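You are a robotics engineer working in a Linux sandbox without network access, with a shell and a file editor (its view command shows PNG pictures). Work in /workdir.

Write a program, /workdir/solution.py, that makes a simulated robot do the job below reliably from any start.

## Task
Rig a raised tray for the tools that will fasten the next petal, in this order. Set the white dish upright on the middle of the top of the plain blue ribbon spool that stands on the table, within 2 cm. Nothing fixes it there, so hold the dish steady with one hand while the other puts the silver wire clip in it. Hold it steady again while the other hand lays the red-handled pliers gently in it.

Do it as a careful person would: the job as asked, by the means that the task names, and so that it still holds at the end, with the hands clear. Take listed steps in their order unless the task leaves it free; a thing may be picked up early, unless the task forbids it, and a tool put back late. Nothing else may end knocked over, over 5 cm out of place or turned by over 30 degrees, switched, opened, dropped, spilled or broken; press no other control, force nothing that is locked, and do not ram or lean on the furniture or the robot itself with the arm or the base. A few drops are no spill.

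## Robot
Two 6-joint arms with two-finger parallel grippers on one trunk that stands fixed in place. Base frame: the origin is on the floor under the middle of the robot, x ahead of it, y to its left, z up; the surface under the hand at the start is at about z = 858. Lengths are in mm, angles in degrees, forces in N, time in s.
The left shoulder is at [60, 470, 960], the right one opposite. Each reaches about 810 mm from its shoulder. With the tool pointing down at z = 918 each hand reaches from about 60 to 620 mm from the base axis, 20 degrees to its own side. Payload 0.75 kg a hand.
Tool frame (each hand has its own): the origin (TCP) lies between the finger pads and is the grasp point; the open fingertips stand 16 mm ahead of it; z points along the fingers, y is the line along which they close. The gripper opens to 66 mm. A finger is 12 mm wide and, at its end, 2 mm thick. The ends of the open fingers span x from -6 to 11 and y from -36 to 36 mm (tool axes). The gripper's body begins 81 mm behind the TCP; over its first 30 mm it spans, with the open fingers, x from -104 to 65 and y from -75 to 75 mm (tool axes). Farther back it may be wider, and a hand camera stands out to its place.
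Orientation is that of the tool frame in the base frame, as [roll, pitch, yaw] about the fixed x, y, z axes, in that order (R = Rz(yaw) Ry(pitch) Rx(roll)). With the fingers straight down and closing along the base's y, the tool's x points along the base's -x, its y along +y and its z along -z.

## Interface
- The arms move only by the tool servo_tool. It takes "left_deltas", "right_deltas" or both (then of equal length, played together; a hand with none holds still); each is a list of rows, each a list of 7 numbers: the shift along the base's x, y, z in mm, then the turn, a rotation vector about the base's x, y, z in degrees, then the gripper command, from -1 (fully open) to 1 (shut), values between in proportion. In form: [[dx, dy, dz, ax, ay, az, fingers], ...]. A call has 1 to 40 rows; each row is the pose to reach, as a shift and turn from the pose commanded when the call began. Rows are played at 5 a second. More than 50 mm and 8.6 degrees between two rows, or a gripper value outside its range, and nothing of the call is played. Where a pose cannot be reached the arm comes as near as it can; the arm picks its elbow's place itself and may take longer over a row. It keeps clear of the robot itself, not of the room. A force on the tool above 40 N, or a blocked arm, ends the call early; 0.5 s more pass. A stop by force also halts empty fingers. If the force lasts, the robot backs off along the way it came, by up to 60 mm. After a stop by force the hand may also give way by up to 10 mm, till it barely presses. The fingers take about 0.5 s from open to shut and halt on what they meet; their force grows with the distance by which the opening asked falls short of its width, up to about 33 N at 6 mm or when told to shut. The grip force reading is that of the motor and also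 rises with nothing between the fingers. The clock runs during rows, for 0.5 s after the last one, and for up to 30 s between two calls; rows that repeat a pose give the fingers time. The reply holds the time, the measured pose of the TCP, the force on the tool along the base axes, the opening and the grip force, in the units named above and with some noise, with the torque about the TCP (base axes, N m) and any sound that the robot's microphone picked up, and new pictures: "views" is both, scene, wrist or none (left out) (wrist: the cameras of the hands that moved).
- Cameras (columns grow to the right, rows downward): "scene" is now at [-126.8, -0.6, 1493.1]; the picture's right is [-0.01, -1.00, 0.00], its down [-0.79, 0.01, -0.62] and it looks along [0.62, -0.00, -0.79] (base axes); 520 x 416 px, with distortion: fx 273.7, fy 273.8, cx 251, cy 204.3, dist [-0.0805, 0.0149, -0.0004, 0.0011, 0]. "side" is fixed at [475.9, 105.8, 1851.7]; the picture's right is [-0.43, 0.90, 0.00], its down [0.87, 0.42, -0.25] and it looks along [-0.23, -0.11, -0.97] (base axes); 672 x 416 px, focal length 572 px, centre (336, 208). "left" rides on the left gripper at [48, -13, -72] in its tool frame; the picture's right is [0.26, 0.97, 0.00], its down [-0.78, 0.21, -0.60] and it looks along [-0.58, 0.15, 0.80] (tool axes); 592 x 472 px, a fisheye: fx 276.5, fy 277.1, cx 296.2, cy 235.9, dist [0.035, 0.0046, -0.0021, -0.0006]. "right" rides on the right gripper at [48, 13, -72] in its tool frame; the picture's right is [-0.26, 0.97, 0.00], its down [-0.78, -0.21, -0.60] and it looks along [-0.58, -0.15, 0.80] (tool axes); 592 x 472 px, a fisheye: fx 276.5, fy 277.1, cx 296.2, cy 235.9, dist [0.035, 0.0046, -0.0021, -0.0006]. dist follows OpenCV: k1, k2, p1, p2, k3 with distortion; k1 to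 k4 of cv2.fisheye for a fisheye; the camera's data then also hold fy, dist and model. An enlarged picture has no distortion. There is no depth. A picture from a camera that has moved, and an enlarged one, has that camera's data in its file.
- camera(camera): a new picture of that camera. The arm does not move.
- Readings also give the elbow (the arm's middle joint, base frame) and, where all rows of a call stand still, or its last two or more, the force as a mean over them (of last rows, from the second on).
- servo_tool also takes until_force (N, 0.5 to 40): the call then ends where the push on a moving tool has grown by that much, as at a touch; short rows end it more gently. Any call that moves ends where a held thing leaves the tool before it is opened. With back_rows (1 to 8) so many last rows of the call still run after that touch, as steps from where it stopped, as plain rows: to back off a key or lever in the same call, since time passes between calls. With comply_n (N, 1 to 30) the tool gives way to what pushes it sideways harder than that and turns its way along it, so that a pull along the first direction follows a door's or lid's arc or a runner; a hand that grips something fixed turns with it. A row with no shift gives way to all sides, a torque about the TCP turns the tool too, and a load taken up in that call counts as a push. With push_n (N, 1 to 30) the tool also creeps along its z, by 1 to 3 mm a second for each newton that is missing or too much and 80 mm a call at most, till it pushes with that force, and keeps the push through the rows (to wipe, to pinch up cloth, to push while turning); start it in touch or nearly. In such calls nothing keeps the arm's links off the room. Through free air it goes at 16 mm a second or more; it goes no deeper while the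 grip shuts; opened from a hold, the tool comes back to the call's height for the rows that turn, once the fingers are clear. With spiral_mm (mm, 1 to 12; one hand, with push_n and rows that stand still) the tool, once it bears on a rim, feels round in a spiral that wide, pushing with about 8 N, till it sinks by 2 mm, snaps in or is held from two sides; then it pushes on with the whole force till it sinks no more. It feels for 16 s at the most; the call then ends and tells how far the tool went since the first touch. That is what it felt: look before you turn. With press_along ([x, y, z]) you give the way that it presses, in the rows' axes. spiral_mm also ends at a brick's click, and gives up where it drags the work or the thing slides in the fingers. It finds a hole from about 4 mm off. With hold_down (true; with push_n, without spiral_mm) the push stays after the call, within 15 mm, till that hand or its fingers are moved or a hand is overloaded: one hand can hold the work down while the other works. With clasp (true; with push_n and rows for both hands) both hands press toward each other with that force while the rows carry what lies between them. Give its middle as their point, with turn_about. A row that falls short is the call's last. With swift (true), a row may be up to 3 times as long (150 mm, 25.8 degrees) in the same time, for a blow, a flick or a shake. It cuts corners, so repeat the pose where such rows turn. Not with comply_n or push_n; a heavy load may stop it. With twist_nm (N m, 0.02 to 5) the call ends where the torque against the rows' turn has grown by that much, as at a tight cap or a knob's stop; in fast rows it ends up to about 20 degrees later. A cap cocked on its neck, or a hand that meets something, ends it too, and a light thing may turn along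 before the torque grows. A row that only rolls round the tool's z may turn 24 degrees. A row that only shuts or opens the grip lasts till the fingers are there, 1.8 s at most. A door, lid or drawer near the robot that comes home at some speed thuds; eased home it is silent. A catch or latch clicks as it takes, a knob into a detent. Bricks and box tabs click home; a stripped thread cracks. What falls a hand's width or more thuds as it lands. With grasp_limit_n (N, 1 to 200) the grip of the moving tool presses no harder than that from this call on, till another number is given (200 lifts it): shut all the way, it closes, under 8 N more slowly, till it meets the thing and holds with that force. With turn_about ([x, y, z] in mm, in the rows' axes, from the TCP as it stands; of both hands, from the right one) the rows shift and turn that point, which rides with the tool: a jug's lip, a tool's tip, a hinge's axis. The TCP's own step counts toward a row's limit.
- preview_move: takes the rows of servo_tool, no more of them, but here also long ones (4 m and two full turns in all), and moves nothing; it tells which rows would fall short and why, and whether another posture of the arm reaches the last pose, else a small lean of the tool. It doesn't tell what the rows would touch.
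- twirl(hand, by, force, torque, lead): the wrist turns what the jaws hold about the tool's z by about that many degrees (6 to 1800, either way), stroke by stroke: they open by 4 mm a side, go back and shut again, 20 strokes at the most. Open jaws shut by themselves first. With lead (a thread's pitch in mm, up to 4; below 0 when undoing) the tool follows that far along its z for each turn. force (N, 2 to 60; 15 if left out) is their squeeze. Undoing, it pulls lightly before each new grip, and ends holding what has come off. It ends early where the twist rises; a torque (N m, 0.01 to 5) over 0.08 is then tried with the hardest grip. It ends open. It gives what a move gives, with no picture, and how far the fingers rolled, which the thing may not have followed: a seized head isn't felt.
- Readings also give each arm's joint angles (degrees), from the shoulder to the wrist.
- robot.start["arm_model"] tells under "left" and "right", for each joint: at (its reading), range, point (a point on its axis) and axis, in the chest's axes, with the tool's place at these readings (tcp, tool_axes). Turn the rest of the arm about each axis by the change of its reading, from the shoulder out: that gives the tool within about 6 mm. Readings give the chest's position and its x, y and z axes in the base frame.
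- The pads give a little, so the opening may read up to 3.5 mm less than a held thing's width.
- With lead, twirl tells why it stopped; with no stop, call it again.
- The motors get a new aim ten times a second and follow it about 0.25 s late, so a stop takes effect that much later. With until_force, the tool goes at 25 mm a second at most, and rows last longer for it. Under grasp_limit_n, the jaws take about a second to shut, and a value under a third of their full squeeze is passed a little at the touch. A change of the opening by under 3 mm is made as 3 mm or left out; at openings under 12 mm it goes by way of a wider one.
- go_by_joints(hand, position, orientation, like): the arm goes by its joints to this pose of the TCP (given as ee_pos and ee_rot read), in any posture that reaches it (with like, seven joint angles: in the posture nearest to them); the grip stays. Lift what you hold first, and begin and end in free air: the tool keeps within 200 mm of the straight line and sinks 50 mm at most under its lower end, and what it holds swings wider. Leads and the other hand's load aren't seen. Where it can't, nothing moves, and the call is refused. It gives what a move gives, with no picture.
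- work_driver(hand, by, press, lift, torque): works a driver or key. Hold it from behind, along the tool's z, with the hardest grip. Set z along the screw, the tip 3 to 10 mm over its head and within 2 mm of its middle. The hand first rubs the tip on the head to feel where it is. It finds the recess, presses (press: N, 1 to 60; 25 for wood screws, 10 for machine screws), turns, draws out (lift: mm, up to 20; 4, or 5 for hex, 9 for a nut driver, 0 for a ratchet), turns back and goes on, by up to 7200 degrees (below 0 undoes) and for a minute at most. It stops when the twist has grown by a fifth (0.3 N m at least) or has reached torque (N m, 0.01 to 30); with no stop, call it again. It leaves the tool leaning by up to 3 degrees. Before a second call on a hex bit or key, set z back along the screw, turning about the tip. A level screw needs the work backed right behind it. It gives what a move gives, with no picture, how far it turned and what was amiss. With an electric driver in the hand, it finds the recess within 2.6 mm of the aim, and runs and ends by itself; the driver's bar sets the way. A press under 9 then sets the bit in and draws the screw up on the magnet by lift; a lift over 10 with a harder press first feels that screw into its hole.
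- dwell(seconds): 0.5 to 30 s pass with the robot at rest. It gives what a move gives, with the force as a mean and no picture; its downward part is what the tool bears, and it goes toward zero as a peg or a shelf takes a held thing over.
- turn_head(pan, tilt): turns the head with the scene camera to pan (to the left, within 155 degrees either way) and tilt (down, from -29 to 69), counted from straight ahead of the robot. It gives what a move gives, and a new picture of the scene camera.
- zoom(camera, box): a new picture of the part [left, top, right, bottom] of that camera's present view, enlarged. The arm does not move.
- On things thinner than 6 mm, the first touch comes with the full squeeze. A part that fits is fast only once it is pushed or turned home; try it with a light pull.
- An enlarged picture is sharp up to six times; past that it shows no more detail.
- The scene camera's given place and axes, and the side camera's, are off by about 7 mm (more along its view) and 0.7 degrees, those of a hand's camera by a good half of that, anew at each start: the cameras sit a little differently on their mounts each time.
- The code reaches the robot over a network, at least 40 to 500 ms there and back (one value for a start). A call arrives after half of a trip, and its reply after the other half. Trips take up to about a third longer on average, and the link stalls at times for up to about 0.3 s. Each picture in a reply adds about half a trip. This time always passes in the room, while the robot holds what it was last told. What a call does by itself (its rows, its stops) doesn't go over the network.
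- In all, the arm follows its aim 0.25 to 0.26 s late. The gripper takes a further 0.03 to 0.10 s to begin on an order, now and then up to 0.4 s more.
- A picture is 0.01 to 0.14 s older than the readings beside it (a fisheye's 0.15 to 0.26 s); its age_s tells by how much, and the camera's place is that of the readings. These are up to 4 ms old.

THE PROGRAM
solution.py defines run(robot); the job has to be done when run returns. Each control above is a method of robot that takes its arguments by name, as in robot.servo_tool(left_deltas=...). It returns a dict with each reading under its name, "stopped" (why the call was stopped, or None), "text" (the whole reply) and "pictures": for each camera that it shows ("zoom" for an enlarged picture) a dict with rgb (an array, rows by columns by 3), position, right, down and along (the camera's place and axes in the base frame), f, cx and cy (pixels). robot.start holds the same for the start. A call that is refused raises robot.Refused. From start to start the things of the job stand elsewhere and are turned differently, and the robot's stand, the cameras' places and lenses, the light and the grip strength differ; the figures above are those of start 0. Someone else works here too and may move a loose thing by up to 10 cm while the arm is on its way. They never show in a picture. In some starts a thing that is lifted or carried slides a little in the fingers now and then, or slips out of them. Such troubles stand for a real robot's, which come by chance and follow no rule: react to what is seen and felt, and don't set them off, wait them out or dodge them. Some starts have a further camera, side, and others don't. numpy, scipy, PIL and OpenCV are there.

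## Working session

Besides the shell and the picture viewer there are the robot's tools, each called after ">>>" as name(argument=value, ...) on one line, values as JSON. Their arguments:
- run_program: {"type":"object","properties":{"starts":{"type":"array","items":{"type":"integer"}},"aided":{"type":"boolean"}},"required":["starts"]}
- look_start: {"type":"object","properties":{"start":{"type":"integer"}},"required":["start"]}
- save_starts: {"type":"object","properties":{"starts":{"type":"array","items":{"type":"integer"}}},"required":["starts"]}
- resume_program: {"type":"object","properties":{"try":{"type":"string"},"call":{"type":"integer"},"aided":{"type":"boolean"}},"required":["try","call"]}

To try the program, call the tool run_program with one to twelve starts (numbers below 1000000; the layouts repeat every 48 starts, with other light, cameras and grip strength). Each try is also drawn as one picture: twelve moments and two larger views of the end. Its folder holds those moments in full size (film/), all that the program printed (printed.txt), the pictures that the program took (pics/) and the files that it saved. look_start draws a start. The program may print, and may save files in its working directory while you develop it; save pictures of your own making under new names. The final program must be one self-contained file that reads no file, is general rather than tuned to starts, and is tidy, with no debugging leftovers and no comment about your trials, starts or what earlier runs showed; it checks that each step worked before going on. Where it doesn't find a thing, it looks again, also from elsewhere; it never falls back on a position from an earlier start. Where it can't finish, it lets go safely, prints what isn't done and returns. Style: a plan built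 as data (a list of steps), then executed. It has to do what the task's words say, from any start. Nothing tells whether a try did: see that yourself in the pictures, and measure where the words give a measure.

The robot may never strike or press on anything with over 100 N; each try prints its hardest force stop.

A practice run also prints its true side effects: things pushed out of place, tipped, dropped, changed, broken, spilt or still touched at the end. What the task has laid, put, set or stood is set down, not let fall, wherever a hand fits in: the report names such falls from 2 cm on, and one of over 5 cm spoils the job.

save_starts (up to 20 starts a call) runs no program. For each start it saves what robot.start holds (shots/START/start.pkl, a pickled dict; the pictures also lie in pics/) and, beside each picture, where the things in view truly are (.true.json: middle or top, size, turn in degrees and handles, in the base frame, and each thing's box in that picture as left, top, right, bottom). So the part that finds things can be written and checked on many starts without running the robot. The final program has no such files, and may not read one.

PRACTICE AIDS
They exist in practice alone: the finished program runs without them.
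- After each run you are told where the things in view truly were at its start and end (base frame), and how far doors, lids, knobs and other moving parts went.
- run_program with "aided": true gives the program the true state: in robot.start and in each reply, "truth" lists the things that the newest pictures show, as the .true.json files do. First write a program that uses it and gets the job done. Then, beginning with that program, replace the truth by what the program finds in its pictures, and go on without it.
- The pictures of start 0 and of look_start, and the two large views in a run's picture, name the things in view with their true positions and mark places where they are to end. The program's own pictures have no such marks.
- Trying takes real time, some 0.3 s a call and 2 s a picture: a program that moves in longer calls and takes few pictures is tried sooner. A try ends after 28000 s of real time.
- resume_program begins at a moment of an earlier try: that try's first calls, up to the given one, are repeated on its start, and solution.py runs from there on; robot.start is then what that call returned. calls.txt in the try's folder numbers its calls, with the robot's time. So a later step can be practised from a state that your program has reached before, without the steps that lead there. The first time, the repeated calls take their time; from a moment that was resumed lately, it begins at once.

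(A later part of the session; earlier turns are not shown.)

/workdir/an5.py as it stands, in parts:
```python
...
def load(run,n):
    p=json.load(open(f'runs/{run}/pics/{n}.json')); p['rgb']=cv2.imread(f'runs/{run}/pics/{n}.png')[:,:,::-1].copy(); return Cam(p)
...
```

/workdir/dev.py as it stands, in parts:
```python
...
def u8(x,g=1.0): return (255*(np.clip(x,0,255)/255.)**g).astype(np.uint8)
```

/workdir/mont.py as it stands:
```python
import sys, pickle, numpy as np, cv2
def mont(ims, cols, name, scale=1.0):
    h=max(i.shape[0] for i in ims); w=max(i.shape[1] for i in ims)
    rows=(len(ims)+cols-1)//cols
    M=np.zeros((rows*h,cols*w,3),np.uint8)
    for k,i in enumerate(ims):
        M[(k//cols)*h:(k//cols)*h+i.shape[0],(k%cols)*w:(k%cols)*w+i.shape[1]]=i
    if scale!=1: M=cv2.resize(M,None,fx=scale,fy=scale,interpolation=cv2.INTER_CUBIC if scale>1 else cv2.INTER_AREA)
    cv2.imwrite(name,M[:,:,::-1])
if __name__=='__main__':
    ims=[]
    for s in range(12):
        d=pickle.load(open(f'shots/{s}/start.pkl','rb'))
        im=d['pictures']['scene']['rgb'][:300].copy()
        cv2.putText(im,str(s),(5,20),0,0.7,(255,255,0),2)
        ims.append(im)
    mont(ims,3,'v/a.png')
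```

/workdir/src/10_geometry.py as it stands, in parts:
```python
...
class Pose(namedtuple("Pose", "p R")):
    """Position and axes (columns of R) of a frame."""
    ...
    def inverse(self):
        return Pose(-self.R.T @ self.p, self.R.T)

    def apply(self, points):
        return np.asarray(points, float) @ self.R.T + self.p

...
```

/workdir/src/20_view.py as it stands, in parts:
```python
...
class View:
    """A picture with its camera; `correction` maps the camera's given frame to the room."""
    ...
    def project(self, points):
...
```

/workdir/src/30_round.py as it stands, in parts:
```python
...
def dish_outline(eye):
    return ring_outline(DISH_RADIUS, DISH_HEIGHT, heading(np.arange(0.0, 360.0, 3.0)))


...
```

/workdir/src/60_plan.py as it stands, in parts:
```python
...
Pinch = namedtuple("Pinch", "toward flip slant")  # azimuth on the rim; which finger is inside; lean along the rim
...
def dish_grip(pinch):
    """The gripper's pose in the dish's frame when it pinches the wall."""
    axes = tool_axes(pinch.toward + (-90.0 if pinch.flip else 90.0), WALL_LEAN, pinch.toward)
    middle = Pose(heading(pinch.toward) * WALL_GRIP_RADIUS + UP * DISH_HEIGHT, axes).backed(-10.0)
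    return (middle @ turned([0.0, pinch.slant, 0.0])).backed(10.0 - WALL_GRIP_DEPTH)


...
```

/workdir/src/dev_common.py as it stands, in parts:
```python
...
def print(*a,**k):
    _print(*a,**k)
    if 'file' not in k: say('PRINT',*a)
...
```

```bash
cd /workdir && cat src/80_job.py src/dev_common.py dev.py
```

```text
# ----------------------------------------------------------------------------
# The steps of the job
# ----------------------------------------------------------------------------
CENTRED_WITHIN = 13.0
PLIERS_SQUEEZE = 16.5


class Job:
    def __init__(self, robot):
        self.link = Link(robot)
        self.arms = left, right = Arm(self.link, "left"), Arm(self.link, "right")
        left.other, right.other = right, left
        self.room = Room(self.link, self.arms)
        self.wall_offset = {}  # per arm: where its camera sees a pinched wall, along the line of closing
        self.offered = set()  # tools that have been brought over the dish
        self.detours = {CLIP.name: 0, PLIERS.name: 0}
        self.lying = self.move = None

    # -- What is done --------------------------------------------------------
    def dish_is_set(self):
        room = self.room
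        return room.stacked and room.dish.tilt < 8.0 and level_distance(room.dish.p, room.spool.p) < CENTRED_WITHIN

    def is_in_dish(self, tool):
        if tool.name not in self.offered or not self.room.stacked:
            return False
        dish = self.room.dish
        view = self.room.close_up(dish.p + UP * 20.0, 110.0)
        if shows_pliers_in(view, dish):
            return tool is PLIERS or self.room.find_on_table(CLIP, self.room.overview) is None
        return tool is CLIP and shows_clip_in(view, dish)

    # -- Gauging the hands ---------------------------------------------------
    def gauge_hands(self):
        """Learn how each hand truly stands, from two looks at the spool."""
        room = self.room
        for arm in [arm for arm in self.arms if not arm.gauged and not room.stacked]:
            toward = azimuth(arm.shoulder - room.spool.p)
            middle = Pose(room.spool.p + UP * SPOOL_HEIGHT, tool_axes(toward + 180.0, 30.0, toward)).backed(105.0)
            sightings = []
            for aside in (-40.0, 40.0):
                room.travel(arm, raised(arm, middle.shifted(heading(toward + 90.0) * aside * arm.side), 0.0))
                seen = find_bare_spool([arm.look()], room.spool, 90.0)
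                if seen is None:
                    raise Trouble(f"the {arm.name} hand does not see the spool")
                sightings.append((arm.pose.p, seen))
            (hand_a, seen_a), (hand_b, seen_b) = sightings
            if max(level_distance(seen_a.p, seen_b.p), level_distance(seen_b.p, room.spool.p) / 3.0) > 12.0:
                raise Trouble("the spool is not where it was")
            step = hand_b - hand_a
            arm.correct(seen_b, room.spool, wrap(azimuth(step) - azimuth(step + seen_a.p - seen_b.p)))
            room.travel(arm, rest_pose(arm))
            before = room.spool
            if not room.spot_spool() or level_distance(before.p, room.spool.p) > 5.0:
                raise Trouble("the spool is not where it was")
            arm.gauged = True

    # -- The dish ------------------------------------------------------------
    def sight_dish(self, arm, view):
        """Bring an arm's idea of where the standing dish is in line with its camera."""
        room = self.room
        seen = find_dish([view], room.dish, 95.0)
        if seen is None or level_distance(seen.p, room.dish.p) > 30.0:
            raise Trouble("the dish is not where it was")
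        if not room.stacked:
            room.dish = on_table(seen.p)
        arm.correct(seen, room.dish)

    def pinch_dish(self, arm, pinch):
        room, grip = self.room, dish_grip(pinch)
        grip = grip.shifted(grip.R[:, 1] * self.wall_offset.get(arm, 0.0))
        arm.set_opening(DISH_OPENING)
        room.travel(arm, raised(arm, (room.dish @ grip).backed(45.0), 22.0))
        self.sight_dish(arm, arm.look())
        arm.move((room.dish @ grip).backed(34.0), 10.0)
        self.sight_dish(arm, arm.look())
        pose = room.dish @ grip
        arm.way_out = pose.backed(42.0)
        arm.move(pose.backed(24.0), 6.0)
        arm.settle(pose.backed(24.0), 2.0, 2)
        arm.move(pose, 5.0)
        arm.shut()
        if not 0.7 < arm.opening < 9.0:
            raise Trouble(f"the {arm.name} hand missed the wall of the dish")

    def dish_in_hand(self, arm, view):
        """See how the dish sits in the fingers."""
        expected = arm.pose @ arm.load.pose
        seen = find_dish([view], expected, 85.0)
        if seen is None or arm.opening < 0.7:
            raise Trouble("the dish is not in the fingers")
        arm.load = arm.load._replace(pose=arm.pose.inverse() @ seen)

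    def take_dish(self):
        room = self.room
        self.move = move = plan_dish(self.arms, room.dish, room.spool)
        if move.arm is None:
            raise Trouble("the dish is out of reach")
        arm = move.arm
        self.pinch_dish(arm, move.pinch)
        arm.load, room.dish = Load(move.grip.inverse(), DISH_BALLS, arm.pose), None
        arm.move(raised(arm, arm.pose, 26.0), 8.0)
        self.dish_in_hand(arm, arm.look())
        wall = arm.load.pose.apply(heading(move.pinch.toward) * WALL_GRIP_RADIUS + UP * DISH_HEIGHT)
        self.wall_offset[arm] = -float(np.clip(wall[1], -5.0, 5.0))

    def set_dish(self):
        room, arm = self.room, self.move.arm

        def hand_pose(rise):
            top = on_table(room.spool.p, self.move.goal.yaw, SPOOL_HEIGHT + rise)
            return top @ arm.load.pose.inverse()

        for _ in range(3):
            room.travel(arm, raised(arm, hand_pose(0.0), 22.0))
            view = arm.look()
            self.dish_in_hand(arm, view)
            seen = find_covered_spool(view, room.spool, 45.0)
            if seen is not None and level_distance(seen.p, room.spool.p) < 25.0:
                break
            room.travel(arm, raised(arm, arm.load.home, 26.0))
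            if not room.spot_spool():
                raise Trouble("the spool is not where it was")
        else:
            raise Trouble("the spool is not under the dish")
        arm.correct(upright(seen.p), room.spool)
        arm.move(hand_pose(12.0), 6.0)
        arm.settle(hand_pose(12.0), 2.0, 2)
        view = arm.look()
        self.dish_in_hand(arm, view)
        seen = find_covered_spool(view, room.spool, 20.0)
        if seen is None:
            raise Trouble("the spool is not under the dish")
        arm.correct(upright(seen.p), room.spool)
        arm.move(hand_pose(7.0), 4.0)
        arm.feel_down(arm.pose.p[2] - hand_pose(-2.0).p[2])
        arm.load, room.dish = None, room.spool.shifted(UP * SPOOL_HEIGHT)
        arm.way_out = arm.pose.backed(42.0)

    def hold_dish(self):
        """The free hand takes hold of the dish, once the hand with the tool is out of its way."""
        room, arm = self.room, self.move.arm
        hold = room.dish @ dish_grip(self.move.pinch)
        needs = np.vstack([arm.other.balls(pose) for pose in (hold, raised(arm.other, hold.backed(45.0), 60.0))])
        outward = unit((rest_pose(arm).p - arm.pose.p) * [1.0, 1.0, 0.0])
        for distance in np.arange(0.0, 260.0, 40.0):
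            waiting = arm.pose.shifted(outward * distance)
            if gap_between(arm.shape(waiting), needs) > 50.0:
                break
        room.travel(arm, waiting)
        self.pinch_dish(arm.other, self.move.pinch)

    def release_dish(self):
        for arm in self.arms:
            if arm.way_out is not None and arm.load is None:
                arm.open_gently(20.0)
                arm.move(arm.way_out, 6.0)
                arm.way_out = None

    # -- The tools -----------------------------------------------------------
    def choose_way(self, tool):
        """Find the tool and settle on a way into the dish, first putting it down more handily if need be."""
        room = self.room
        self.lying = room.search(tool.name, partial(room.find_on_table, tool))
        planner = ToolPlanner(self.arms, tool, room.spool, room.dish)
        self.move = planner.direct(self.lying)
        if self.move.merit < -7.0 and self.detours[tool.name] < 3:
            views = [view.without(room.hulls()) for view in room.overview]
            detour = planner.detour(self.lying, bare_spots(views))
            if detour.merit > self.move.merit + 3.0:
                self.move = detour
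                self.take_tool(tool)
                self.put_down(detour.arm, detour.goal @ detour.arm.load.pose.inverse())
                self.detours[tool.name] += 1
                room.survey()
                return self.choose_way(tool)
        if self.move.arm is None:
            raise Trouble(f"no hand can take the {tool.name} to the dish")

    def sight_tool(self, arm, tool):
        """See the tool from close by. Returns by how much it lies off where it was thought to."""
        expected = self.lying
        seen = tool.find([arm.look().without(self.room.hulls())], on_table(expected.p), 95.0)
        if seen is not None and tool is CLIP and abs(wrap(seen.yaw - expected.yaw)) > 90.0:
            seen = seen @ turned(UP * 180.0)
        if seen is None or level_distance(seen.p, expected.p) > 30.0 or abs(wrap(seen.yaw - expected.yaw)) > 22.0:
            raise Trouble(f"the {tool.name} is not where it was")
        arm.true_shift = arm.true_shift + UP * (TABLE + tool.half_height - seen.p[2])
        self.lying = on_table(seen.p, seen.yaw, tool.half_height)

    def touch_table(self, arm, pose):
        """Bring the fingertips down to the table, under a pose of the hand."""
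        pose = pose.shifted(UP * (TABLE - fingertip_height(pose, arm.opening)))
        arm.move(pose.shifted(UP * 11.0), 6.0)
        if not arm.feel_down(26.0):
            raise Trouble(f"the {arm.name} hand does not feel the table")
        arm.true_shift = arm.true_shift + UP * np.clip(pose.p[2] - arm.pose.p[2], -8.0, 12.0)

    def take_tool(self, tool):
        room, arm, grip = self.room, self.move.arm, self.move.grip
        arm.set_opening(tool.openings[0])
        room.travel(arm, raised(arm, self.lying @ grip, 65.0))
        self.sight_tool(arm, tool)
        for _ in range(3):
            arm.move((self.lying @ grip).shifted(UP * 30.0), 10.0)
            self.sight_tool(arm, tool)
            arm.way_out = (self.lying @ grip).shifted(UP * 32.0)
            self.touch_table(arm, self.lying @ grip)
            self.sight_tool(arm, tool)
            miss = (self.lying.inverse() @ arm.pose).way_to(grip)
            if abs(miss[0]) < 5.0 and abs(miss[1]) < 7.0 and abs(miss[2]) < 7.0 and abs(miss[5]) < 9.0:
                break
        else:
            raise Trouble(f"the fingers do not get round the {tool.name}")
        for opening in tool.openings[1:]:
            arm.move(arm.pose.shifted(UP * 2.0), 4.0)
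            arm.set_opening(opening)
            if abs(grip.R[2, 1]) > 0.05:
                self.touch_table(arm, arm.pose)
        arm.move(arm.pose.shifted(UP * (TABLE + 0.5 - fingertip_height(arm.pose, arm.opening))), 4.0)
        arm.shut()
        if not tool.widths[0] < arm.opening < tool.widths[1]:
            raise Trouble(f"the {arm.name} hand missed the {tool.name}")
        in_hand = arm.pose.inverse() @ self.lying
        in_hand = Pose(in_hand.p - in_hand.R[:, 1] * (in_hand.p[1] / in_hand.R[1, 1]) * 0.8, grip.R.T)
        arm.load, arm.way_out = Load(in_hand, tool.balls, arm.pose), None
        arm.move(raised(arm, arm.pose, 32.0), 8.0)
        self.tool_in_hand(arm, tool, arm.look())

    def tool_in_hand(self, arm, tool, view):
        """Check that the tool is still held, and see how the pliers sit in the fingers."""
        if not tool.widths[0] < arm.opening < tool.widths[1]:
            raise Trouble(f"the {tool.name} is not in the fingers")
        if tool is PLIERS:
            seen, match = fit_pliers(view, arm.pose @ arm.load.pose, [6.0, 6.0, 6.0, 4.0, 4.0, 4.0], PLIERS_SQUEEZE)
            if match > 0.7:
                arm.load = arm.load._replace(pose=arm.pose.inverse() @ seen)

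    def lay_tool(self, tool):
        room, arm, goal = self.room, self.move.arm, self.move.goal
        clear = room.dish.p[2] + DISH_HEIGHT - lowest(place_balls(goal, tool.balls))

        def hand_pose():
            return goal @ arm.load.pose.inverse()

        self.offered.add(tool.name)
        room.travel(arm, raised(arm, hand_pose(), clear + 22.0))
        view = arm.look()
        self.tool_in_hand(arm, tool, view)
        view.hide(arm.shape()[len(arm.balls()):] + [0, 0, 0, 3.0])
        self.sight_dish(arm, view)
        arm.way_out = raised(arm, hand_pose(), clear + 15.0)
        arm.move(raised(arm, hand_pose(), clear + 4.0), 6.0)
        arm.move(hand_pose().shifted(UP * 12.0), 5.0)
        arm.feel_down(18.0)
        arm.load = None
        arm.open_gently(max(tool.release, arm.opening + 10.0))
        arm.move(arm.way_out, 6.0)
        arm.way_out = None
        room.travel(arm, rest_pose(arm))

    def put_down(self, arm, pose):
        """Set what the hand carries down at a pose of the hand, and let go of it."""
        self.room.travel(arm, raised(arm, pose, 28.0))
        arm.move(pose.shifted(UP * 12.0), 6.0)
        arm.feel_down(24.0)
        arm.load = None
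        arm.open_gently(min(arm.opening + 22.0, FULL_OPENING))
        arm.move(raised(arm, arm.pose.backed(10.0), 30.0), 8.0)
        arm.way_out = None

    def let_go_safely(self):
        """After trouble: put back what is still carried, then free both hands, the one at the dish last."""
        for arm in sorted(self.arms, key=lambda arm: (arm.load is None, arm.opening < 9.0)):
            try:
                if arm.load and arm.opening > 0.7:
                    if arm.way_out is not None:
                        arm.move(arm.way_out, 6.0)
                    self.put_down(arm, arm.load.home)
                elif arm.load:
                    arm.load = None
                    arm.move(raised(arm, arm.pose, 40.0), 8.0)
                elif arm.way_out is not None:
                    if arm.opening > 0.7:
                        arm.open_gently(min(arm.opening + 17.0, FULL_OPENING) if arm.grip > 0.9 else arm.opening)
                    arm.move(arm.way_out, 6.0)
                arm.way_out = None
            except Trouble as trouble:
                print(f"While letting go: {trouble}.")


# ----------------------------------------------------------------------------
# The plan
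# ----------------------------------------------------------------------------
Stage = namedtuple("Stage", "aim is_done steps")
PLAN = [
    Stage("the dish stands on the middle of the spool", Job.dish_is_set, [
        Job.gauge_hands,
        Job.take_dish,
        Job.set_dish,
        Job.release_dish]),
    Stage("the clip is in the dish", partial(Job.is_in_dish, tool=CLIP), [
        partial(Job.choose_way, tool=CLIP),
        partial(Job.take_tool, tool=CLIP),
        Job.hold_dish,
        partial(Job.lay_tool, tool=CLIP),
        Job.release_dish]),
    Stage("the pliers lie in the dish", partial(Job.is_in_dish, tool=PLIERS), [
        partial(Job.choose_way, tool=PLIERS),
        partial(Job.take_tool, tool=PLIERS),
        Job.hold_dish,
        partial(Job.lay_tool, tool=PLIERS),
        Job.release_dish]),
]
ROUNDS = 14


def run(robot):
    """Look what is done, work through the first stage that is not, and so on till all are."""
    job = Job(robot)
    to_do = PLAN
    for rounds_left in range(ROUNDS, -1, -1):
        try:
            job.room.survey()
            to_do = list(dropwhile(lambda stage: stage.is_done(job), PLAN))
            if not to_do or not rounds_left:
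                break
            for step in to_do[0].steps:
                step(job)
        except Trouble as trouble:
            print(f"Trouble: {trouble}.")
            job.let_go_safely()
    for stage in to_do:
        print(f"Not done: {stage.aim}.")
    if not to_do:
        print("Done: the dish stands on the spool with the clip and the pliers in it.")


# ---- development instrumentation ----
import pickle, time, traceback
np.set_printoptions(linewidth=200,suppress=True,precision=1)
_out=open('dev.txt','w'); _L=[None]; _N=[0]; LOG=[]; _T={}
def say(*a):
    print('%3d %5.0f'%(_N[0],_L[0].readings.get('time_s',0) if _L[0] else 0),*a,file=_out); _out.flush()
NAMES={'sprinkle dish':'dish','spare plain ribbon spool':'spool','wire clip':'clip','needle nose pliers':'pliers'}
def fmt(x):
    if isinstance(x,Move): return 'None' if x.arm is None else f'Move({x.merit:.1f} {x.arm.name} z={x.grip.R[:,2].round(2).tolist()} f{int(x.grip.R[0,0]>0)} goal={fmt(x.goal)} {x.pinch and [float(v) for v in x.pinch]})'
    if isinstance(x,Pose): return f'<{x.p} y{x.yaw:.0f} t{x.tilt:.1f}>'
    if isinstance(x,Arm): return x.name
    if isinstance(x,Tool): return x.name
    if isinstance(x,tuple): return '('+', '.join(fmt(v) for v in x)+')'
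    if isinstance(x,(float,np.floating)): return f'{x:.2f}'
    if isinstance(x,(View,list)) or callable(x): return '.'
    return str(x)
_call=Link.call
def call(self,control,**k):
    _L[0]=self; _N[0]+=1
    r=_call(self,control,**k)
    if r.get('stopped'): say('STOPPED',r['stopped'],r['text'][:400])
    for t in r.get('truth') or []:
        n=NAMES.get(t['name'])
        if n:
            v=(tuple(t['centre']),t['yaw'],t['tilt'])
            if _T.get(n)!=v: _T[n]=v; say('      TRUE',n,*v)
    if 'sound' in r.get('text','').lower() or 'thud' in r.get('text','').lower(): say('SOUND',[l for l in r['text'].split('\n') if 'sound' in l.lower() or 'thud' in l.lower()])
    if _F[0] is not None and control=='servo_tool': a=_F[0]; _F[1].append((a.pose.p.copy(),a.reading('ft_force')[2]))
    return r
Link.call=call
_F=[None,[]]
_feel=Arm.feel_down
def feel(self,limit,**k):
    _F[0]=self; _F[1]=[(self.pose.p.copy(),self.reading('ft_force')[2])]
    try: r=_feel(self,limit,**k)
    finally:
        _F[0]=None; p0=_F[1][0][0]
        say('    feel',self.name,'lim %.1f'%limit,'drift',(self.pose.p-p0)[:2],' '.join('%.1f/%.0f'%(p0[2]-p[2],f) for p,f in _F[1]))
    say('    ->',r); return r
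Arm.feel_down=feel
_move=Arm.move
def move(self,goal,stride=25.):
    d=self.pose.way_to(goal); _move(self,goal,stride); e=goal.way_to(self.pose)
    say('    move',self.name,'by %.0f/%.0f'%(np.linalg.norm(d[:3]),np.linalg.norm(d[3:])),'to',goal.p,'err',e[:3],'%.1f'%np.linalg.norm(e[3:]),'ease %.0f'%self.ease(goal),'w',self.opening)
Arm.move=move
_corr=Arm.correct
def corr(self,seen,true,swing=0.):
    _corr(self,seen,true,swing); say('    correct',self.name,'seen-true',seen.p-true.p,'tilt %.1f'%seen.tilt,'now',self.true_shift,turn_vector(self.true_turn))
Arm.correct=corr
_look=Arm.look
def look(self):
    v=_look(self); LOG.append((_N[0],self.name,tuple(v.pose),np.packbits(v.free>0),tuple(self.pose),self.opening)); say('    look',self.name,fmt(self.pose),'w',self.opening); return v
Arm.look=look
def _wrap(owner,name,enter=False,args=False):
    f=getattr(owner,name) if not isinstance(owner,dict) else owner[name]
    def g(*a,**k):
        if enter: say('>',name,*[fmt(x) for x in a[1:]],*[fmt(x) for x in k.values()])
        t=time.time(); r=f(*a,**k)
        if not enter or r is not None: say('   ',name,*([fmt(x) for x in a[1:]] if args else []),'=',fmt(r),'(%.1fs)'%(time.time()-t) if time.time()-t>2 else '')
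        return r
    if isinstance(owner,dict): owner[name]=g
    else: setattr(owner,name,g)
    return f,g
_sub={}
for n in 'find_bare_spool find_dish find_covered_spool fit_pliers find_clip shows_clip_in shows_pliers_in plan_dish'.split(): f,g=_wrap(globals(),n); _sub[f]=g
_fo=fit_outline
def fit_outline(*a,**k):
    r=_fo(*a,**k); say('      outline',fmt(r)); return r
_bm=best_match
def best_match(*a,**k):
    r=_bm(*a,**k); say('      match',fmt(r)); return r
for n in ('direct','detour'): _wrap(ToolPlanner,n)
for n in 'gauge_hands take_dish set_dish hold_dish release_dish choose_way take_tool lay_tool put_down let_go_safely pinch_dish'.split(): f,g=_wrap(Job,n,True); _sub[f]=g
_sv=Room.survey
def survey(self):
    say('> survey'); _sv(self); say('  spool',fmt(self.spool),'dish',fmt(self.dish),'off %.1f'%level_distance(self.spool.p,self.dish.p),'head',self.head_shift)
Room.survey=survey
for st in PLAN:
    st.steps[:]=[partial(_sub[s.func],**s.keywords) if isinstance(s,partial) else _sub.get(s,s) for s in st.steps]
_print=print
def print(*a,**k):
    _print(*a,**k)
    if 'file' not in k: say('PRINT',*a)
_run=run
def run(robot):
    try: _run(robot)
    except Exception: say(traceback.format_exc()); _print(traceback.format_exc()[-300:])
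    finally: pickle.dump(LOG,open('log.pkl','wb'))
import pickle,json,glob,time,sys,os
TRACE=[]
for f in sorted(glob.glob('/workdir/src/[1-9]*.py')): exec(compile(open(f).read(),f,'exec'))
np.set_printoptions(linewidth=200,suppress=True,precision=1)
from mont import mont
def lastrun(): return sorted(glob.glob('/workdir/runs/*'))[-1]
def u8(x,g=1.0): return (255*(np.clip(x,0,255)/255.)**g).astype(np.uint8)
```

```bash
cd /workdir && ls runs runs/011_start22 && cat runs/011_start22/printed.txt | head -50 && grep -v "outline\|move " runs/011_start22/dev.txt | cut -c1-220 | sed -n 1,200p
```

```text
runs:
004_start0
005_start0
005_start2
005_start5
006_start0
007_start0
008_start0
008_start14
009_start0
010_start0
010_start22
011_start0
011_start22

runs/011_start22:
calls.txt
dev.txt
film
film.png
log.pkl
pics
printed.txt
solution.py
Trouble: the dish is not in the fingers.
Trouble: the dish is not in the fingers.
Trouble: the dish is not in the fingers.
Trouble: the dish is not in the fingers.
Trouble: the dish is not in the fingers.
Trouble: the dish is not in the fingers.
Trouble: the dish is not in the fingers.
Trouble: the dish is not in the fingers.
Trouble: the dish is not in the fingers.
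Trouble: the dish is not in the fingers.
Trouble: the dish is not in the fingers.
Trouble: the dish is not in the fingers.
Trouble: the dish is not in the fingers.
Not done: the dish stands on the middle of the spool.
Not done: the clip is in the dish.
Not done: the pliers lie in the dish.
  0     0 > survey
  1     4       TRUE dish (333.0, -215.0, 875.0) -179.0 0
  1     4       TRUE spool (424.0, 99.0, 892.0) -175.0 0
  1     4       TRUE clip (318.0, 15.0, 863.0) 95.0 0
  1     4       TRUE pliers (379.0, 301.0, 864.0) 97.0 0
  6    11     find_bare_spool = <[431.2  94.2 872.1] y0 t1.0> 
  6    11     find_dish = <[ 348.5 -216.9  863. ] y0 t0.9> 
  6    11   spool <[443.7  96.3 858. ] y0 t0.0> dish <[ 348.5 -216.9  858. ] y0 t0.0> off 327.4 head [ 12.5   2.1 -14.1]
  6    11 > gauge_hands
  8    18     look left <[ 435.2  160.6 1008. ] y136 t150.7> w 66.0
  8    18     find_bare_spool = <[419.2  98.3 858.5] y-0 t0.9> 
 10    20     look left <[ 377.8  104.7 1017.9] y135 t150.3> w 66.0
 10    20     find_bare_spool = <[419.1  98.8 857.2] y-0 t1.0> 
 10    20     correct left seen-true [-24.6   2.4  -0.8] tilt 1.0 now [22.6 -4.1  0.4] [ 0.7 -0.7 -0.3]
 12    26     find_bare_spool = <[444.1  96.4 857.6] y0 t1.0> 
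 14    33     look right <[ 448.6   31.7 1001.7] y-124 t150.9> w 66.0
 14    33     find_bare_spool = <[417.4  92.9 856.4] y-0 t1.7> 
 16    36     look right <[ 381.4   75.3 1010.2] y-124 t151.0> w 66.0
 16    36     find_bare_spool = <[419.   94.5 853.7] y-0 t1.9> 
 16    36     correct right seen-true [-24.7  -1.8  -4.3] tilt 1.9 now [19.1  2.2  2.9] [ 0.3 -1.9 -1.6]
 18    44     find_bare_spool = <[444.   96.4 857.7] y0 t1.0> 
 18    44 > take_dish
 18    44     plan_dish = Move(-2.2 right z=[0.05, 0.44, -0.9] f0 goal=<[443.7  96.4 926. ] y-12 t0.0> [264.0, 0.0, 0.0]) 
 18    44 > pinch_dish right (264.00, False, 0.00)
 21    50     look right <[ 339.5 -288.7  946.2] y174 t154.4> w 28.1
 21    50     find_dish = <[ 353.1 -207.1  865.8] y-0 t3.1> 
 21    50     correct right seen-true [0.  0.  7.8] tilt 3.1 now [21.1  6.3 -0.7] [-2.6 -0.5 -1.6]
 23    53     look right <[ 347.  -273.7  919.3] y174 t154.0> w 28.1
 23    53     find_dish = <[ 354.3 -207.2  858.1] y0 t0.4> 
 23    53     correct right seen-true [0.  0.  0.1] tilt 0.4 now [21.5  6.1 -0.9] [-2.5 -0.1 -1.6]
 26    62       TRUE dish (328.0, -213.0, 878.0) -172.0 5
 27    64       TRUE dish (329.0, -214.0, 901.0) -171.0 5
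 28    64     look right <[ 349.  -259.8  912.9] y174 t154.0> w 4.2
 28    64     find_dish = <[ 351.6 -206.   885. ] y0 t5.2> 
 28    64 > set_dish
 29    69       TRUE dish (376.0, -62.0, 894.0) -177.0 3
 30    71       TRUE dish (378.0, -58.0, 968.0) -178.0 3
 31    75       TRUE dish (424.0, 93.0, 966.0) 175.0 2
 32    76       TRUE dish (423.0, 92.0, 964.0) 176.0 1
 33    76     look right <[431.4  44.4 975.9] y162 t155.4> w 4.2
 33    76     find_dish = None 
 33    76 PRINT Trouble: the dish is not in the fingers.
 33    76 > let_go_safely
 34    86       TRUE dish (386.0, -27.0, 947.0) -180.0 2
 35    94       TRUE dish (331.0, -209.0, 929.0) -172.0 4
 36    98       TRUE dish (325.0, -232.0, 927.0) -172.0 5
 36    98 > put_down right <[ 348.8 -258.8  887.7] y174 t154.0>
 37   100       TRUE dish (327.0, -214.0, 902.0) -171.0 4
 38   102       TRUE dish (329.0, -211.0, 888.0) -171.0 5
 39   103       TRUE dish (328.0, -212.0, 887.0) -171.0 5
 40   104       TRUE dish (328.0, -211.0, 886.0) -171.0 5
 41   106       TRUE dish (328.0, -211.0, 884.0) -171.0 5
 42   107       TRUE dish (327.0, -211.0, 882.0) -171.0 5
 43   108       TRUE dish (328.0, -211.0, 880.0) -171.0 5
 44   109       TRUE dish (327.0, -211.0, 880.0) -171.0 5
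 45   110       TRUE dish (328.0, -211.0, 878.0) -171.0 5
 46   111       TRUE dish (328.0, -211.0, 877.0) -171.0 5
 47   112       TRUE dish (328.0, -211.0, 878.0) -171.0 5
 48   113       TRUE dish (329.0, -210.0, 878.0) -172.0 6
 48   113     feel right lim 24.0 drift [-0.2  1.2] 0.0/7 0.9/7 2.8/7 4.7/8 5.9/8 8.3/7 8.8/8 10.5/6 11.5/8 11.8/9 12.2/10
 48   113     -> True
 49   117       TRUE dish (329.0, -208.0, 875.0) -170.0 0
 50   120 > survey
 55   126     find_dish = None 
 55   126     find_bare_spool = <[443.8  96.4 858. ] y0 t1.1> 
 55   126     find_dish = <[ 345.  -210.1  862.6] y0 t1.0> 
 55   126   spool <[443.8  96.4 858. ] y0 t0.0> dish <[ 345.  -210.1  858. ] y0 t0.0> off 322.1 head [ 12.5   2.1 -14.1]
 55   126 > gauge_hands
 55   126 > take_dish
 55   126     plan_dish = Move(-2.1 right z=[0.05, 0.44, -0.9] f0 goal=<[443.8  96.4 926. ] y-12 t0.0> [264.0, 0.0, 0.0]) 
 55   126 > pinch_dish right (264.00, False, 0.00)
 58   133     look right <[ 336.8 -283.2  944.7] y174 t154.5> w 28.2
 58   133     find_dish = <[ 349.3 -200.4  858.3] y-0 t0.2> 
 58   133     correct right seen-true [0.  0.  0.3] tilt 0.2 now [21.3  5.9 -1.5] [-2.3 -0.3 -1.6]
 60   136     look right <[ 341.1 -268.1  919.1] y174 t154.0> w 28.2
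 60   136     find_dish = <[ 350.1 -200.6  857.8] y-0 t0.1> 
 60   136     correct right seen-true [ 0.   0.  -0.2] tilt 0.1 now [21.3  6.  -1.2] [-2.4 -0.2 -1.6]
 63   149       TRUE dish (325.0, -209.0, 878.0) -165.0 7
 64   151       TRUE dish (322.0, -210.0, 893.0) -162.0 5
 65   151     look right <[ 341.5 -254.9  908.9] y174 t154.8> w 4.1
 65   151     find_dish = <[ 343.9 -203.7  877.2] y-0 t5.0> 
 65   151 > set_dish
 66   156       TRUE dish (372.0, -59.0, 888.0) -168.0 3
 67   159       TRUE dish (376.0, -58.0, 967.0) -169.0 2
 68   163       TRUE dish (423.0, 92.0, 966.0) -175.0 1
 69   164       TRUE dish (423.0, 93.0, 966.0) -175.0 1
 70   164     look right <[431.7  45.7 976.1] y162 t150.0> w 4.1
 70   164     find_dish = <[444.   97.7 948.8] y-12 t0.2> 
 70   164     find_covered_spool = <[443.5 101.7 856.9] y-0 t1.5> 
 70   164     correct right seen-true [-0.4  5.2 -1.1] tilt 0.0 now [21.7  0.7 -0. ] [-2.4 -0.2 -1.6]
 71   166       TRUE dish (423.0, 94.0, 952.0) -175.0 1
 72   168       TRUE dish (420.0, 96.0, 949.0) -175.0 1
 73   169       TRUE dish (422.0, 99.0, 952.0) -175.0 1
 74   169     look right <[430.8  45.8 964.3] y162 t150.4> w 4.1
 74   169     find_dish = <[487.6 187.9 931. ] y-12 t3.0> 
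 74   169     find_covered_spool = <[443.9  96.5 860.1] y-0 t1.3> 
 74   169     correct right seen-true [0.1 0.  2.1] tilt 0.0 now [21.6  0.7 -2.1] [-2.4 -0.2 -1.6]
 75   178       TRUE dish (381.0, 12.0, 951.0) -175.0 4
 75   178       TRUE spool (424.0, 98.0, 892.0) -175.0 0
 76   180       TRUE dish (377.0, 5.0, 951.0) -175.0 4
 77   182       TRUE dish (377.0, 5.0, 951.0) -174.0 4
 78   183       TRUE dish (377.0, 5.0, 950.0) -174.0 4
 79   184       TRUE dish (377.0, 5.0, 949.0) -174.0 4
 80   185       TRUE dish (378.0, 5.0, 949.0) -174.0 4
 81   186       TRUE dish (377.0, 5.0, 948.0) -174.0 4
 82   187       TRUE dish (377.0, 4.0, 946.0) -174.0 4
 83   188       TRUE dish (378.0, 4.0, 945.0) -174.0 4
 83   188     feel right lim 5.3 drift [ 0.3 -0.9] 0.0/-2 0.5/3 0.8/6 1.6/6 1.8/6 3.6/6 5.0/7 6.5/6
 83   188     -> False
 83   188 > release_dish
 84   191       TRUE dish (388.0, -20.0, 875.0) -171.0 0
 84   191       TRUE spool (425.0, 102.0, 892.0) -176.0 0
 85   194 > survey
 90   202     find_dish = <[334.3 -10.9 939.8] y0 t5.4> 
 91   202     find_covered_spool = None 
 91   202     find_bare_spool = <[444.9  99.1 857.9] y0 t1.1> 
 91   202     find_dish = <[404.8 -22.8 860.3] y0 t1.2> 
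 91   202   spool <[444.9  99.1 858. ] y0 t0.0> dish <[404.8 -22.8 858. ] y0 t0.0> off 128.4 head [ 12.5   2.1 -14.1]
 91   202 > gauge_hands
 91   202 > take_dish
 91   202     plan_dish = Move(-3.0 left z=[0.44, -0.0, -0.9] f1 goal=<[444.9  99.1 926. ] y0 t0.0> [180.0, 0.0, 0.0]) 
 91   202 > pinch_dish left (180.00, False, 0.00)
 94   213     look left <[336.2 -23.1 938.4] y90 t154.5> w 28.1
 94   213     find_dish = <[408.4 -19.6 859. ] y-0 t0.4> 
 94   213     correct left seen-true [0. 0. 1.] tilt 0.4 now [23.  -3.7 -0.3] [ 0.4 -0.4 -0.3]
 96   216     look left <[340.3 -19.4 913.1] y90 t154.5> w 28.1
 96   216     find_dish = <[408.6 -19.6 857.8] y-0 t0.2> 
 96   216     correct left seen-true [ 0.   0.  -0.2] tilt 0.2 now [23.  -3.9 -0.1] [ 0.6 -0.5 -0.3]
 99   226       TRUE dish (387.0, -16.0, 877.0) -168.0 5
100   228       TRUE dish (386.0, -13.0, 892.0) -167.0 4
101   228     look left <[356.7 -13.6 903.9] y90 t154.0> w 2.3
101   228     find_dish = None 
101   228 PRINT Trouble: the dish is not in the fingers.
101   228 > let_go_safely
102   231       TRUE dish (368.0, -21.0, 917.0) -167.0 4
102   231 > put_down left <[357.1 -16.7 888.9] y90 t153.6>
103   233       TRUE dish (386.0, -18.0, 911.0) -167.0 5
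104   235       TRUE dish (387.0, -15.0, 890.0) -168.0 5
105   236       TRUE dish (387.0, -15.0, 889.0) -167.0 5
106   237       TRUE dish (387.0, -14.0, 887.0) -167.0 5
107   238       TRUE dish (387.0, -14.0, 885.0) -167.0 5
108   240       TRUE dish (388.0, -14.0, 885.0) -167.0 5
109   240       TRUE dish (388.0, -15.0, 884.0) -167.0 5
110   242       TRUE dish (388.0, -14.0, 883.0) -167.0 5
111   243       TRUE dish (388.0, -14.0, 882.0) -167.0 5
112   244       TRUE dish (388.0, -14.0, 880.0) -167.0 5
113   245       TRUE dish (388.0, -14.0, 878.0) -167.0 5
114   246       TRUE dish (388.0, -15.0, 877.0) -167.0 5
116   248       TRUE dish (388.0, -15.0, 878.0) -167.0 6
116   248     feel left lim 24.0 drift [1.8 0. ] 0.0/6 1.4/3 2.9/4 5.5/4 5.6/5 6.8/6 7.7/6 8.7/5 10.2/5 12.3/7 13.1/8 13.2/7 13.5/10
116   248     -> True
117   252       TRUE dish (390.0, -16.0, 875.0) -169.0 0
117   252       TRUE clip (317.0, 16.0, 864.0) 94.0 0
118   254       TRUE clip (317.0, 16.0, 863.0) 94.0 0
118   254 > survey
123   264     find_dish = <[328.   -7.2 947. ] y0 t5.9> 
123   264     find_bare_spool = <[445.1  99.2 857.7] y0 t1.1> 
123   264     find_dish = <[407.3 -18.9 859.6] y0 t1.3> 
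123   264   spool <[445.1  99.2 858. ] y0 t0.0> dish <[407.3 -18.9 858. ] y0 t0.0> off 124.0 head [ 12.5   2.1 -14.1]
123   264 > gauge_hands
123   264 > take_dish
123   264     plan_dish = Move(-3.0 left z=[0.44, -0.0, -0.9] f1 goal=<[445.1  99.2 926. ] y0 t0.0> [180.0, 0.0, 0.0]) 
123   264 > pinch_dish left (180.00, False, 0.00)
126   276     look left <[335.5 -17.  937.7] y90 t154.6> w 28.3
126   276     find_dish = <[410.2 -15.4 858.1] y0 t0.3> 
126   276     correct left seen-true [0.  0.  0.1] tilt 0.3 now [22.9 -3.6 -0.3] [ 0.4 -0.5 -0.3]
128   278     look left <[342.4 -14.8 918.6] y90 t154.0> w 28.3
128   278     find_dish = <[410.3 -15.4 857.5] y-0 t0.1> 
128   278     correct left seen-true [ 0.   0.  -0.5] tilt 0.1 now [22.9 -3.6  0.3] [ 0.4 -0.5 -0.3]
130   283       TRUE clip (318.0, 16.0, 863.0) 96.0 0
131   287       TRUE dish (386.0, -12.0, 877.0) -165.0 4
131   287       TRUE clip (334.0, 21.0, 864.0) 84.0 5
132   289       TRUE dish (387.0, -7.0, 889.0) -161.0 2
132   289       TRUE clip (334.0, 21.0, 863.0) 85.0 0
133   289     look left <[359.4  -9.6 902. ] y91 t154.0> w 4.3
133   289     find_dish = None 
133   289 PRINT Trouble: the dish is not in the fingers.
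133   289 > let_go_safely
134   293       TRUE dish (366.0, -12.0, 910.0) -162.0 3
134   293 > put_down left <[359.7 -12.3 885.5] y90 t153.6>
135   294       TRUE dish (387.0, -11.0, 909.0) -162.0 3
136   297       TRUE dish (388.0, -10.0, 885.0) -162.0 2
137   298       TRUE dish (387.0, -10.0, 884.0) -162.0 2
138   299       TRUE dish (387.0, -9.0, 883.0) -162.0 2
139   300       TRUE dish (387.0, -9.0, 881.0) -162.0 2
140   301       TRUE dish (388.0, -10.0, 880.0) -162.0 2
141   302       TRUE dish (387.0, -9.0, 878.0) -162.0 2
142   303       TRUE dish (387.0, -9.0, 876.0) -162.0 2
143   304       TRUE dish (388.0, -9.0, 876.0) -162.0 2
144   305       TRUE dish (388.0, -10.0, 875.0) -162.0 2
145   306       TRUE dish (388.0, -10.0, 875.0) -162.0 1
145   306     feel left lim 24.0 drift [ 0.7 -0.4] 0.0/2 0.5/4 1.2/5 4.0/5 4.9/6 6.6/5 8.7/5 9.6/7 10.1/7 10.4/7
145   306     -> True
146   310       TRUE dish (388.0, -10.0, 875.0) -162.0 0
146   310       TRUE clip (333.0, 21.0, 864.0) 85.0 9
147   313       TRUE clip (333.0, 21.0, 863.0) 83.0 0
147   313 > survey
152   322     find_dish = None 
152   322     find_bare_spool = <[445.   99.2 857.8] y0 t1.1> 
152   322     find_dish = <[405.2 -13.1 860.2] y0 t1.2> 
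```

```bash
cd /workdir && cat exp4.py && cat base.py | head -80 && cat mont.py && ls runs/011_start0/pics | head -20; cat runs/011_start0/calls.txt | head -20 | cut -c1-200
```

```text
def run(robot):
    L=Link(robot); left,right=Arm(L,'left'),Arm(L,'right')
    S=upright(tr(L,'spool')['centre'][:2]+[858])
    right.move(rest_pose(right))
    a=left
    sv=View(L.call('turn_head',pan=0,tilt=50)['pictures']['scene'])
    def zoom(p,half=35):
        u=sv.project(p); return L.call('zoom',camera='scene',box=[int(u[0]-half),int(u[1]-half*.8),int(u[0]+half),int(u[1]+half*.8)])['pictures']['zoom']
    def st(): 
        t,h=tr(L,'pliers'),tr(L,'handle'); return t and (t['centre'],t['yaw'],t['tilt'],h['now'])
    phi=azimuth(a.shoulder-S.p)
    R=tool_axes(phi+180,30,phi)
    a.move(Pose(S.p+UP*68,R).backed(100))
    seen=find_spool([a.look()],S,60,[30,30,30,6,6,0]); a.correct(seen,S); say('corr',a.true_shift,turn_vector(a.true_turn))
    a.move(Pose(np.array([330,250,1020.]),TOOL_DOWN))
    P=upright(truth(L,'pliers handle')['pivot'],tr(L,'pliers')['yaw']+11)
    for flip,lean,force,x in ((False,0,200,-21),(False,0,10,-21),(True,-35,200,-21),(False,-42,200,-21),(False,35,200,-21),(False,0,200,-30)):
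        tool=PLIERS._replace(grip_at=x)
        grip=tool_grip(tool,flip,lean,0)
        if min(a.ease(P@grip),a.ease((P@grip).shifted(UP*60)))<0: say('skip',flip,lean); continue
        a.set_opening(62)
        a.move(raised(a,a.pose,20)); 
        for rise in (70,28):
            a.move((P@grip).shifted(UP*rise),25 if rise>50 else 10)
            v=a.look(); Q=find_pliers([v],upright([*P.p[:2],858]),110,[8,8,10,0,0,8])
            say(' look',rise,Q and (Q.p,azimuth(Q.R[:,0])))
            if Q: P=Q
        g=P@grip
        a.move(g.shifted(UP*9),6); TRACE.clear(); hit=a.feel(-UP,20); t0=a.pose
        say(flip,lean,force,x,'touch',hit,t0.p-g.p)
        a.move(t0.shifted(UP*0.7),5)
        a.set_opening(0,1.8,grasp_limit_n=force); a.look()
        say('  closed',a.opening,a.reading('gripper_force'),st())
        a.move(t0.shifted(UP*50),10); v=a.look(); LOG.append(v.rgb.astype(np.uint8))
        nom=a.pose@grip.inverse(); f,sq,m=fit_pliers(v,nom,[6,6,6,8,12,8],5,10)
        say('  lifted',a.opening,st(),'fit',nom.way_to(f),sq,m)
        LOG.append(zoom(a.pose.p)['rgb'])
        a.move(t0.shifted(UP*8),10); hit=a.feel(-UP,20); say('  down',hit,a.pose.p-t0.p)
        a.set_opening(62); a.move(t0.shifted(UP*60),10); a.look()
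        say('  after',st())
    pickle.dump(LOG,open('log.pkl','wb'))
import numpy as np, cv2, pickle
from scipy.spatial.transform import Rotation as Rot
TABLE=858.0
def rotv(v): return Rot.from_rotvec(np.radians(v)).as_matrix()
def vrot(R): return np.degrees(Rot.from_matrix(R).as_rotvec())
def rpy(a): return Rot.from_euler('xyz',a,degrees=True).as_matrix()
DOWN=np.diag([-1.,1.,-1.])
class Cam:
    def __init__(s,p):
        s.rgb=p.get('rgb'); s.pos=np.array(p['position'],float)
        R=np.array([p['right'],p['down'],p['along']],float).T
        u,_,vt=np.linalg.svd(R); s.R=u@vt
        s.fx=p['f']; s.fy=p.get('fy',p['f']); s.cx=p['cx']; s.cy=p['cy']
        s.dist=np.array(p.get('dist',[0]*5),float); s.model=p.get('model','pin')
    def project(s,P,pos=None,R=None):
        pos=s.pos if pos is None else pos; R=s.R if R is None else R
        q=(np.asarray(P,float)-pos)@R
        x,y,z=q[...,0],q[...,1],q[...,2]; k=s.dist
        if s.model=='fisheye':
            r=np.hypot(x,y)+1e-9; t=np.arctan2(r,z); t=np.minimum(t,1.7); t2=t*t
            g=t*(1+t2*(k[0]+t2*(k[1]+t2*(k[2]+t2*k[3]))))/r
            a,b=x*g,y*g
        else:
            z=np.maximum(z,1e-3); a,b=x/z,y/z
            if s.model=='radial':
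                r2=np.minimum(a*a+b*b,4); g=1+r2*(k[0]+r2*(k[1]+r2*k[4]))
                a,b=a*g+2*k[2]*a*b+k[3]*(r2+2*a*a), b*g+k[2]*(r2+2*b*b)+2*k[3]*a*b
        return np.stack([s.fx*a+s.cx,s.fy*b+s.cy],-1)
    def rays(s,px):
        px=np.asarray(px,float).reshape(-1,1,2); K=np.array([[s.fx,0,s.cx],[0,s.fy,s.cy],[0,0,1]])
        n=(cv2.fisheye.undistortPoints(px,K,s.dist[:4]) if s.model=='fisheye' else cv2.undistortPoints(px,K,s.dist)).reshape(-1,2)
        d=np.c_[n,np.ones(len(n))]@s.R.T
        return d/np.linalg.norm(d,axis=1,keepdims=True)
    def onplane(s,px,z):
        d=s.rays(px); return s.pos+d*((z-s.pos[2])/d[:,2])[:,None]
    def ortho(s,x0,x1,y0,y1,z,res):
        X,Y=np.meshgrid(np.arange(x1,x0,-res),np.arange(y1,y0,-res),indexing='ij')
        uv=s.project(np.stack([X,Y,np.full_like(X,z,dtype=float)],-1)).astype(np.float32)
        return cv2.remap(s.rgb,uv[...,0],uv[...,1],cv2.INTER_LINEAR)
def pose(r,h): return np.array(r[h+'_ee_pos'],float), rpy(r[h+'_ee_rot'])
def rows(dp,dR,g,step=30,astep=6,hold=2):
    v=vrot(dR); n=max(1,int(np.ceil(max(np.linalg.norm(dp)/step,np.linalg.norm(v)/astep))))
    return [[*(dp*k/n),*(v*k/n),g] for k in list(range(1,n+1))+[n]*hold]
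import sys, pickle, numpy as np, cv2
def mont(ims, cols, name, scale=1.0):
    h=max(i.shape[0] for i in ims); w=max(i.shape[1] for i in ims)
    rows=(len(ims)+cols-1)//cols
    M=np.zeros((rows*h,cols*w,3),np.uint8)
    for k,i in enumerate(ims):
        M[(k//cols)*h:(k//cols)*h+i.shape[0],(k%cols)*w:(k%cols)*w+i.shape[1]]=i
    if scale!=1: M=cv2.resize(M,None,fx=scale,fy=scale,interpolation=cv2.INTER_CUBIC if scale>1 else cv2.INTER_AREA)
    cv2.imwrite(name,M[:,:,::-1])
if __name__=='__main__':
    ims=[]
    for s in range(12):
        d=pickle.load(open(f'shots/{s}/start.pkl','rb'))
        im=d['pictures']['scene']['rgb'][:300].copy()
        cv2.putText(im,str(s),(5,20),0,0.7,(255,255,0),2)
        ims.append(im)
    mont(ims,3,'v/a.png')
000_left.json
000_left.png
000_right.json
000_right.png
000_scene.json
000_scene.png
000_side.json
000_side.png
004_scene.json
004_scene.png
005_zoom.json
005_zoom.png
006_zoom.json
006_zoom.png
007_zoom.json
007_zoom.png
010_left.json
010_left.png
012_left.json
012_left.png
1 3.2 s servo_tool
2 9.4 s servo_tool
3 10.8 s turn_head
4 11.4 s zoom
5 12.1 s zoom
6 12.8 s zoom
7 19.2 s servo_tool
8 19.7 s camera
9 22.3 s servo_tool
10 22.7 s camera
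11 29.2 s servo_tool
12 29.7 s zoom
13 36.5 s servo_tool
14 37.0 s camera
15 39.7 s servo_tool
16 40.1 s camera
17 47.4 s servo_tool
18 47.9 s zoom
19 50.5 s servo_tool
20 55.9 s servo_tool
```

```bash
cd /workdir && cat >> dev.py <<'EOF'

def looks(folder):
    """(call, arm, view, hand pose, opening) of each hand look of a run"""
    log=pickle.load(open(folder+'/log.pkl','rb'))
    if isinstance(log,dict): log=log['looks']
    files=[f for f in sorted(glob.glob(folder+'/pics/*.png')) if ('_left' in f or '_right' in f) and '/000_' not in f]
    out=[]
    for (n,arm,vp,free,hp,w),f in zip(log,files):
        assert arm in f,(arm,f)
        d=json.load(open(f[:-4]+'.json')); d['rgb']=cv2.imread(f)[:,:,::-1].copy()
        d=fixpic(d)
        v=View(d); v.pose=Pose(*vp); v.free=(np.unpackbits(free)[:v.free.size].reshape(v.free.shape)*255).astype(np.uint8)
        out.append((n,arm,v,Pose(*hp),w))
    return out
def fixpic(d): return d
EOF
cat runs/011_start22/pics/010_left.json; ls runs/011_start22/pics | wc -l; python3 -c "
import pickle;l=pickle.load(open('runs/011_start22/log.pkl','rb'));print(len(l))"; ls runs/011_start22/pics | grep -c "left.png\|right.png"
```

```text
{"position": [370.6, 206.3, 1048.3], "right": [0.5194, 0.8441, -0.133], "down": [0.422, -0.118, 0.8989], "along": [0.7431, -0.5229, -0.4174], "f": 276.5, "cx": 296.2, "cy": 235.9, "fy": 277.1, "dist": [0.035, 0.0046, -0.0021, -0.0006], "model": "fisheye", "age_s": 0.226}250
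50
52
```

```bash
cd /workdir && cat > an7.py <<'EOF'
from dev import *
L=looks('runs/011_start22')
ims=[]
for n,arm,v,hp,w in L:
    if w<6 and len(ims)<9:
        im=u8(v.rgb).copy()
        im[v.free==0]=(im[v.free==0]*[1,.6,.6]).astype(np.uint8)
        grip=dish_grip(Pinch(0.,False,0.))
        exp=hp@grip.inverse()
        for q in v.project(exp.apply(dish_outline(None)[:,0])): cv2.circle(im,tuple(int(x) for x in q),1,(0,255,0),-1)
        cv2.putText(im,f'{n} {arm} {w}',(5,20),0,0.7,(255,255,0),2)
        ims.append(im)
mont(ims,3,'v/a.png')
EOF
python3 an7.py
```

```text
(no output)
```

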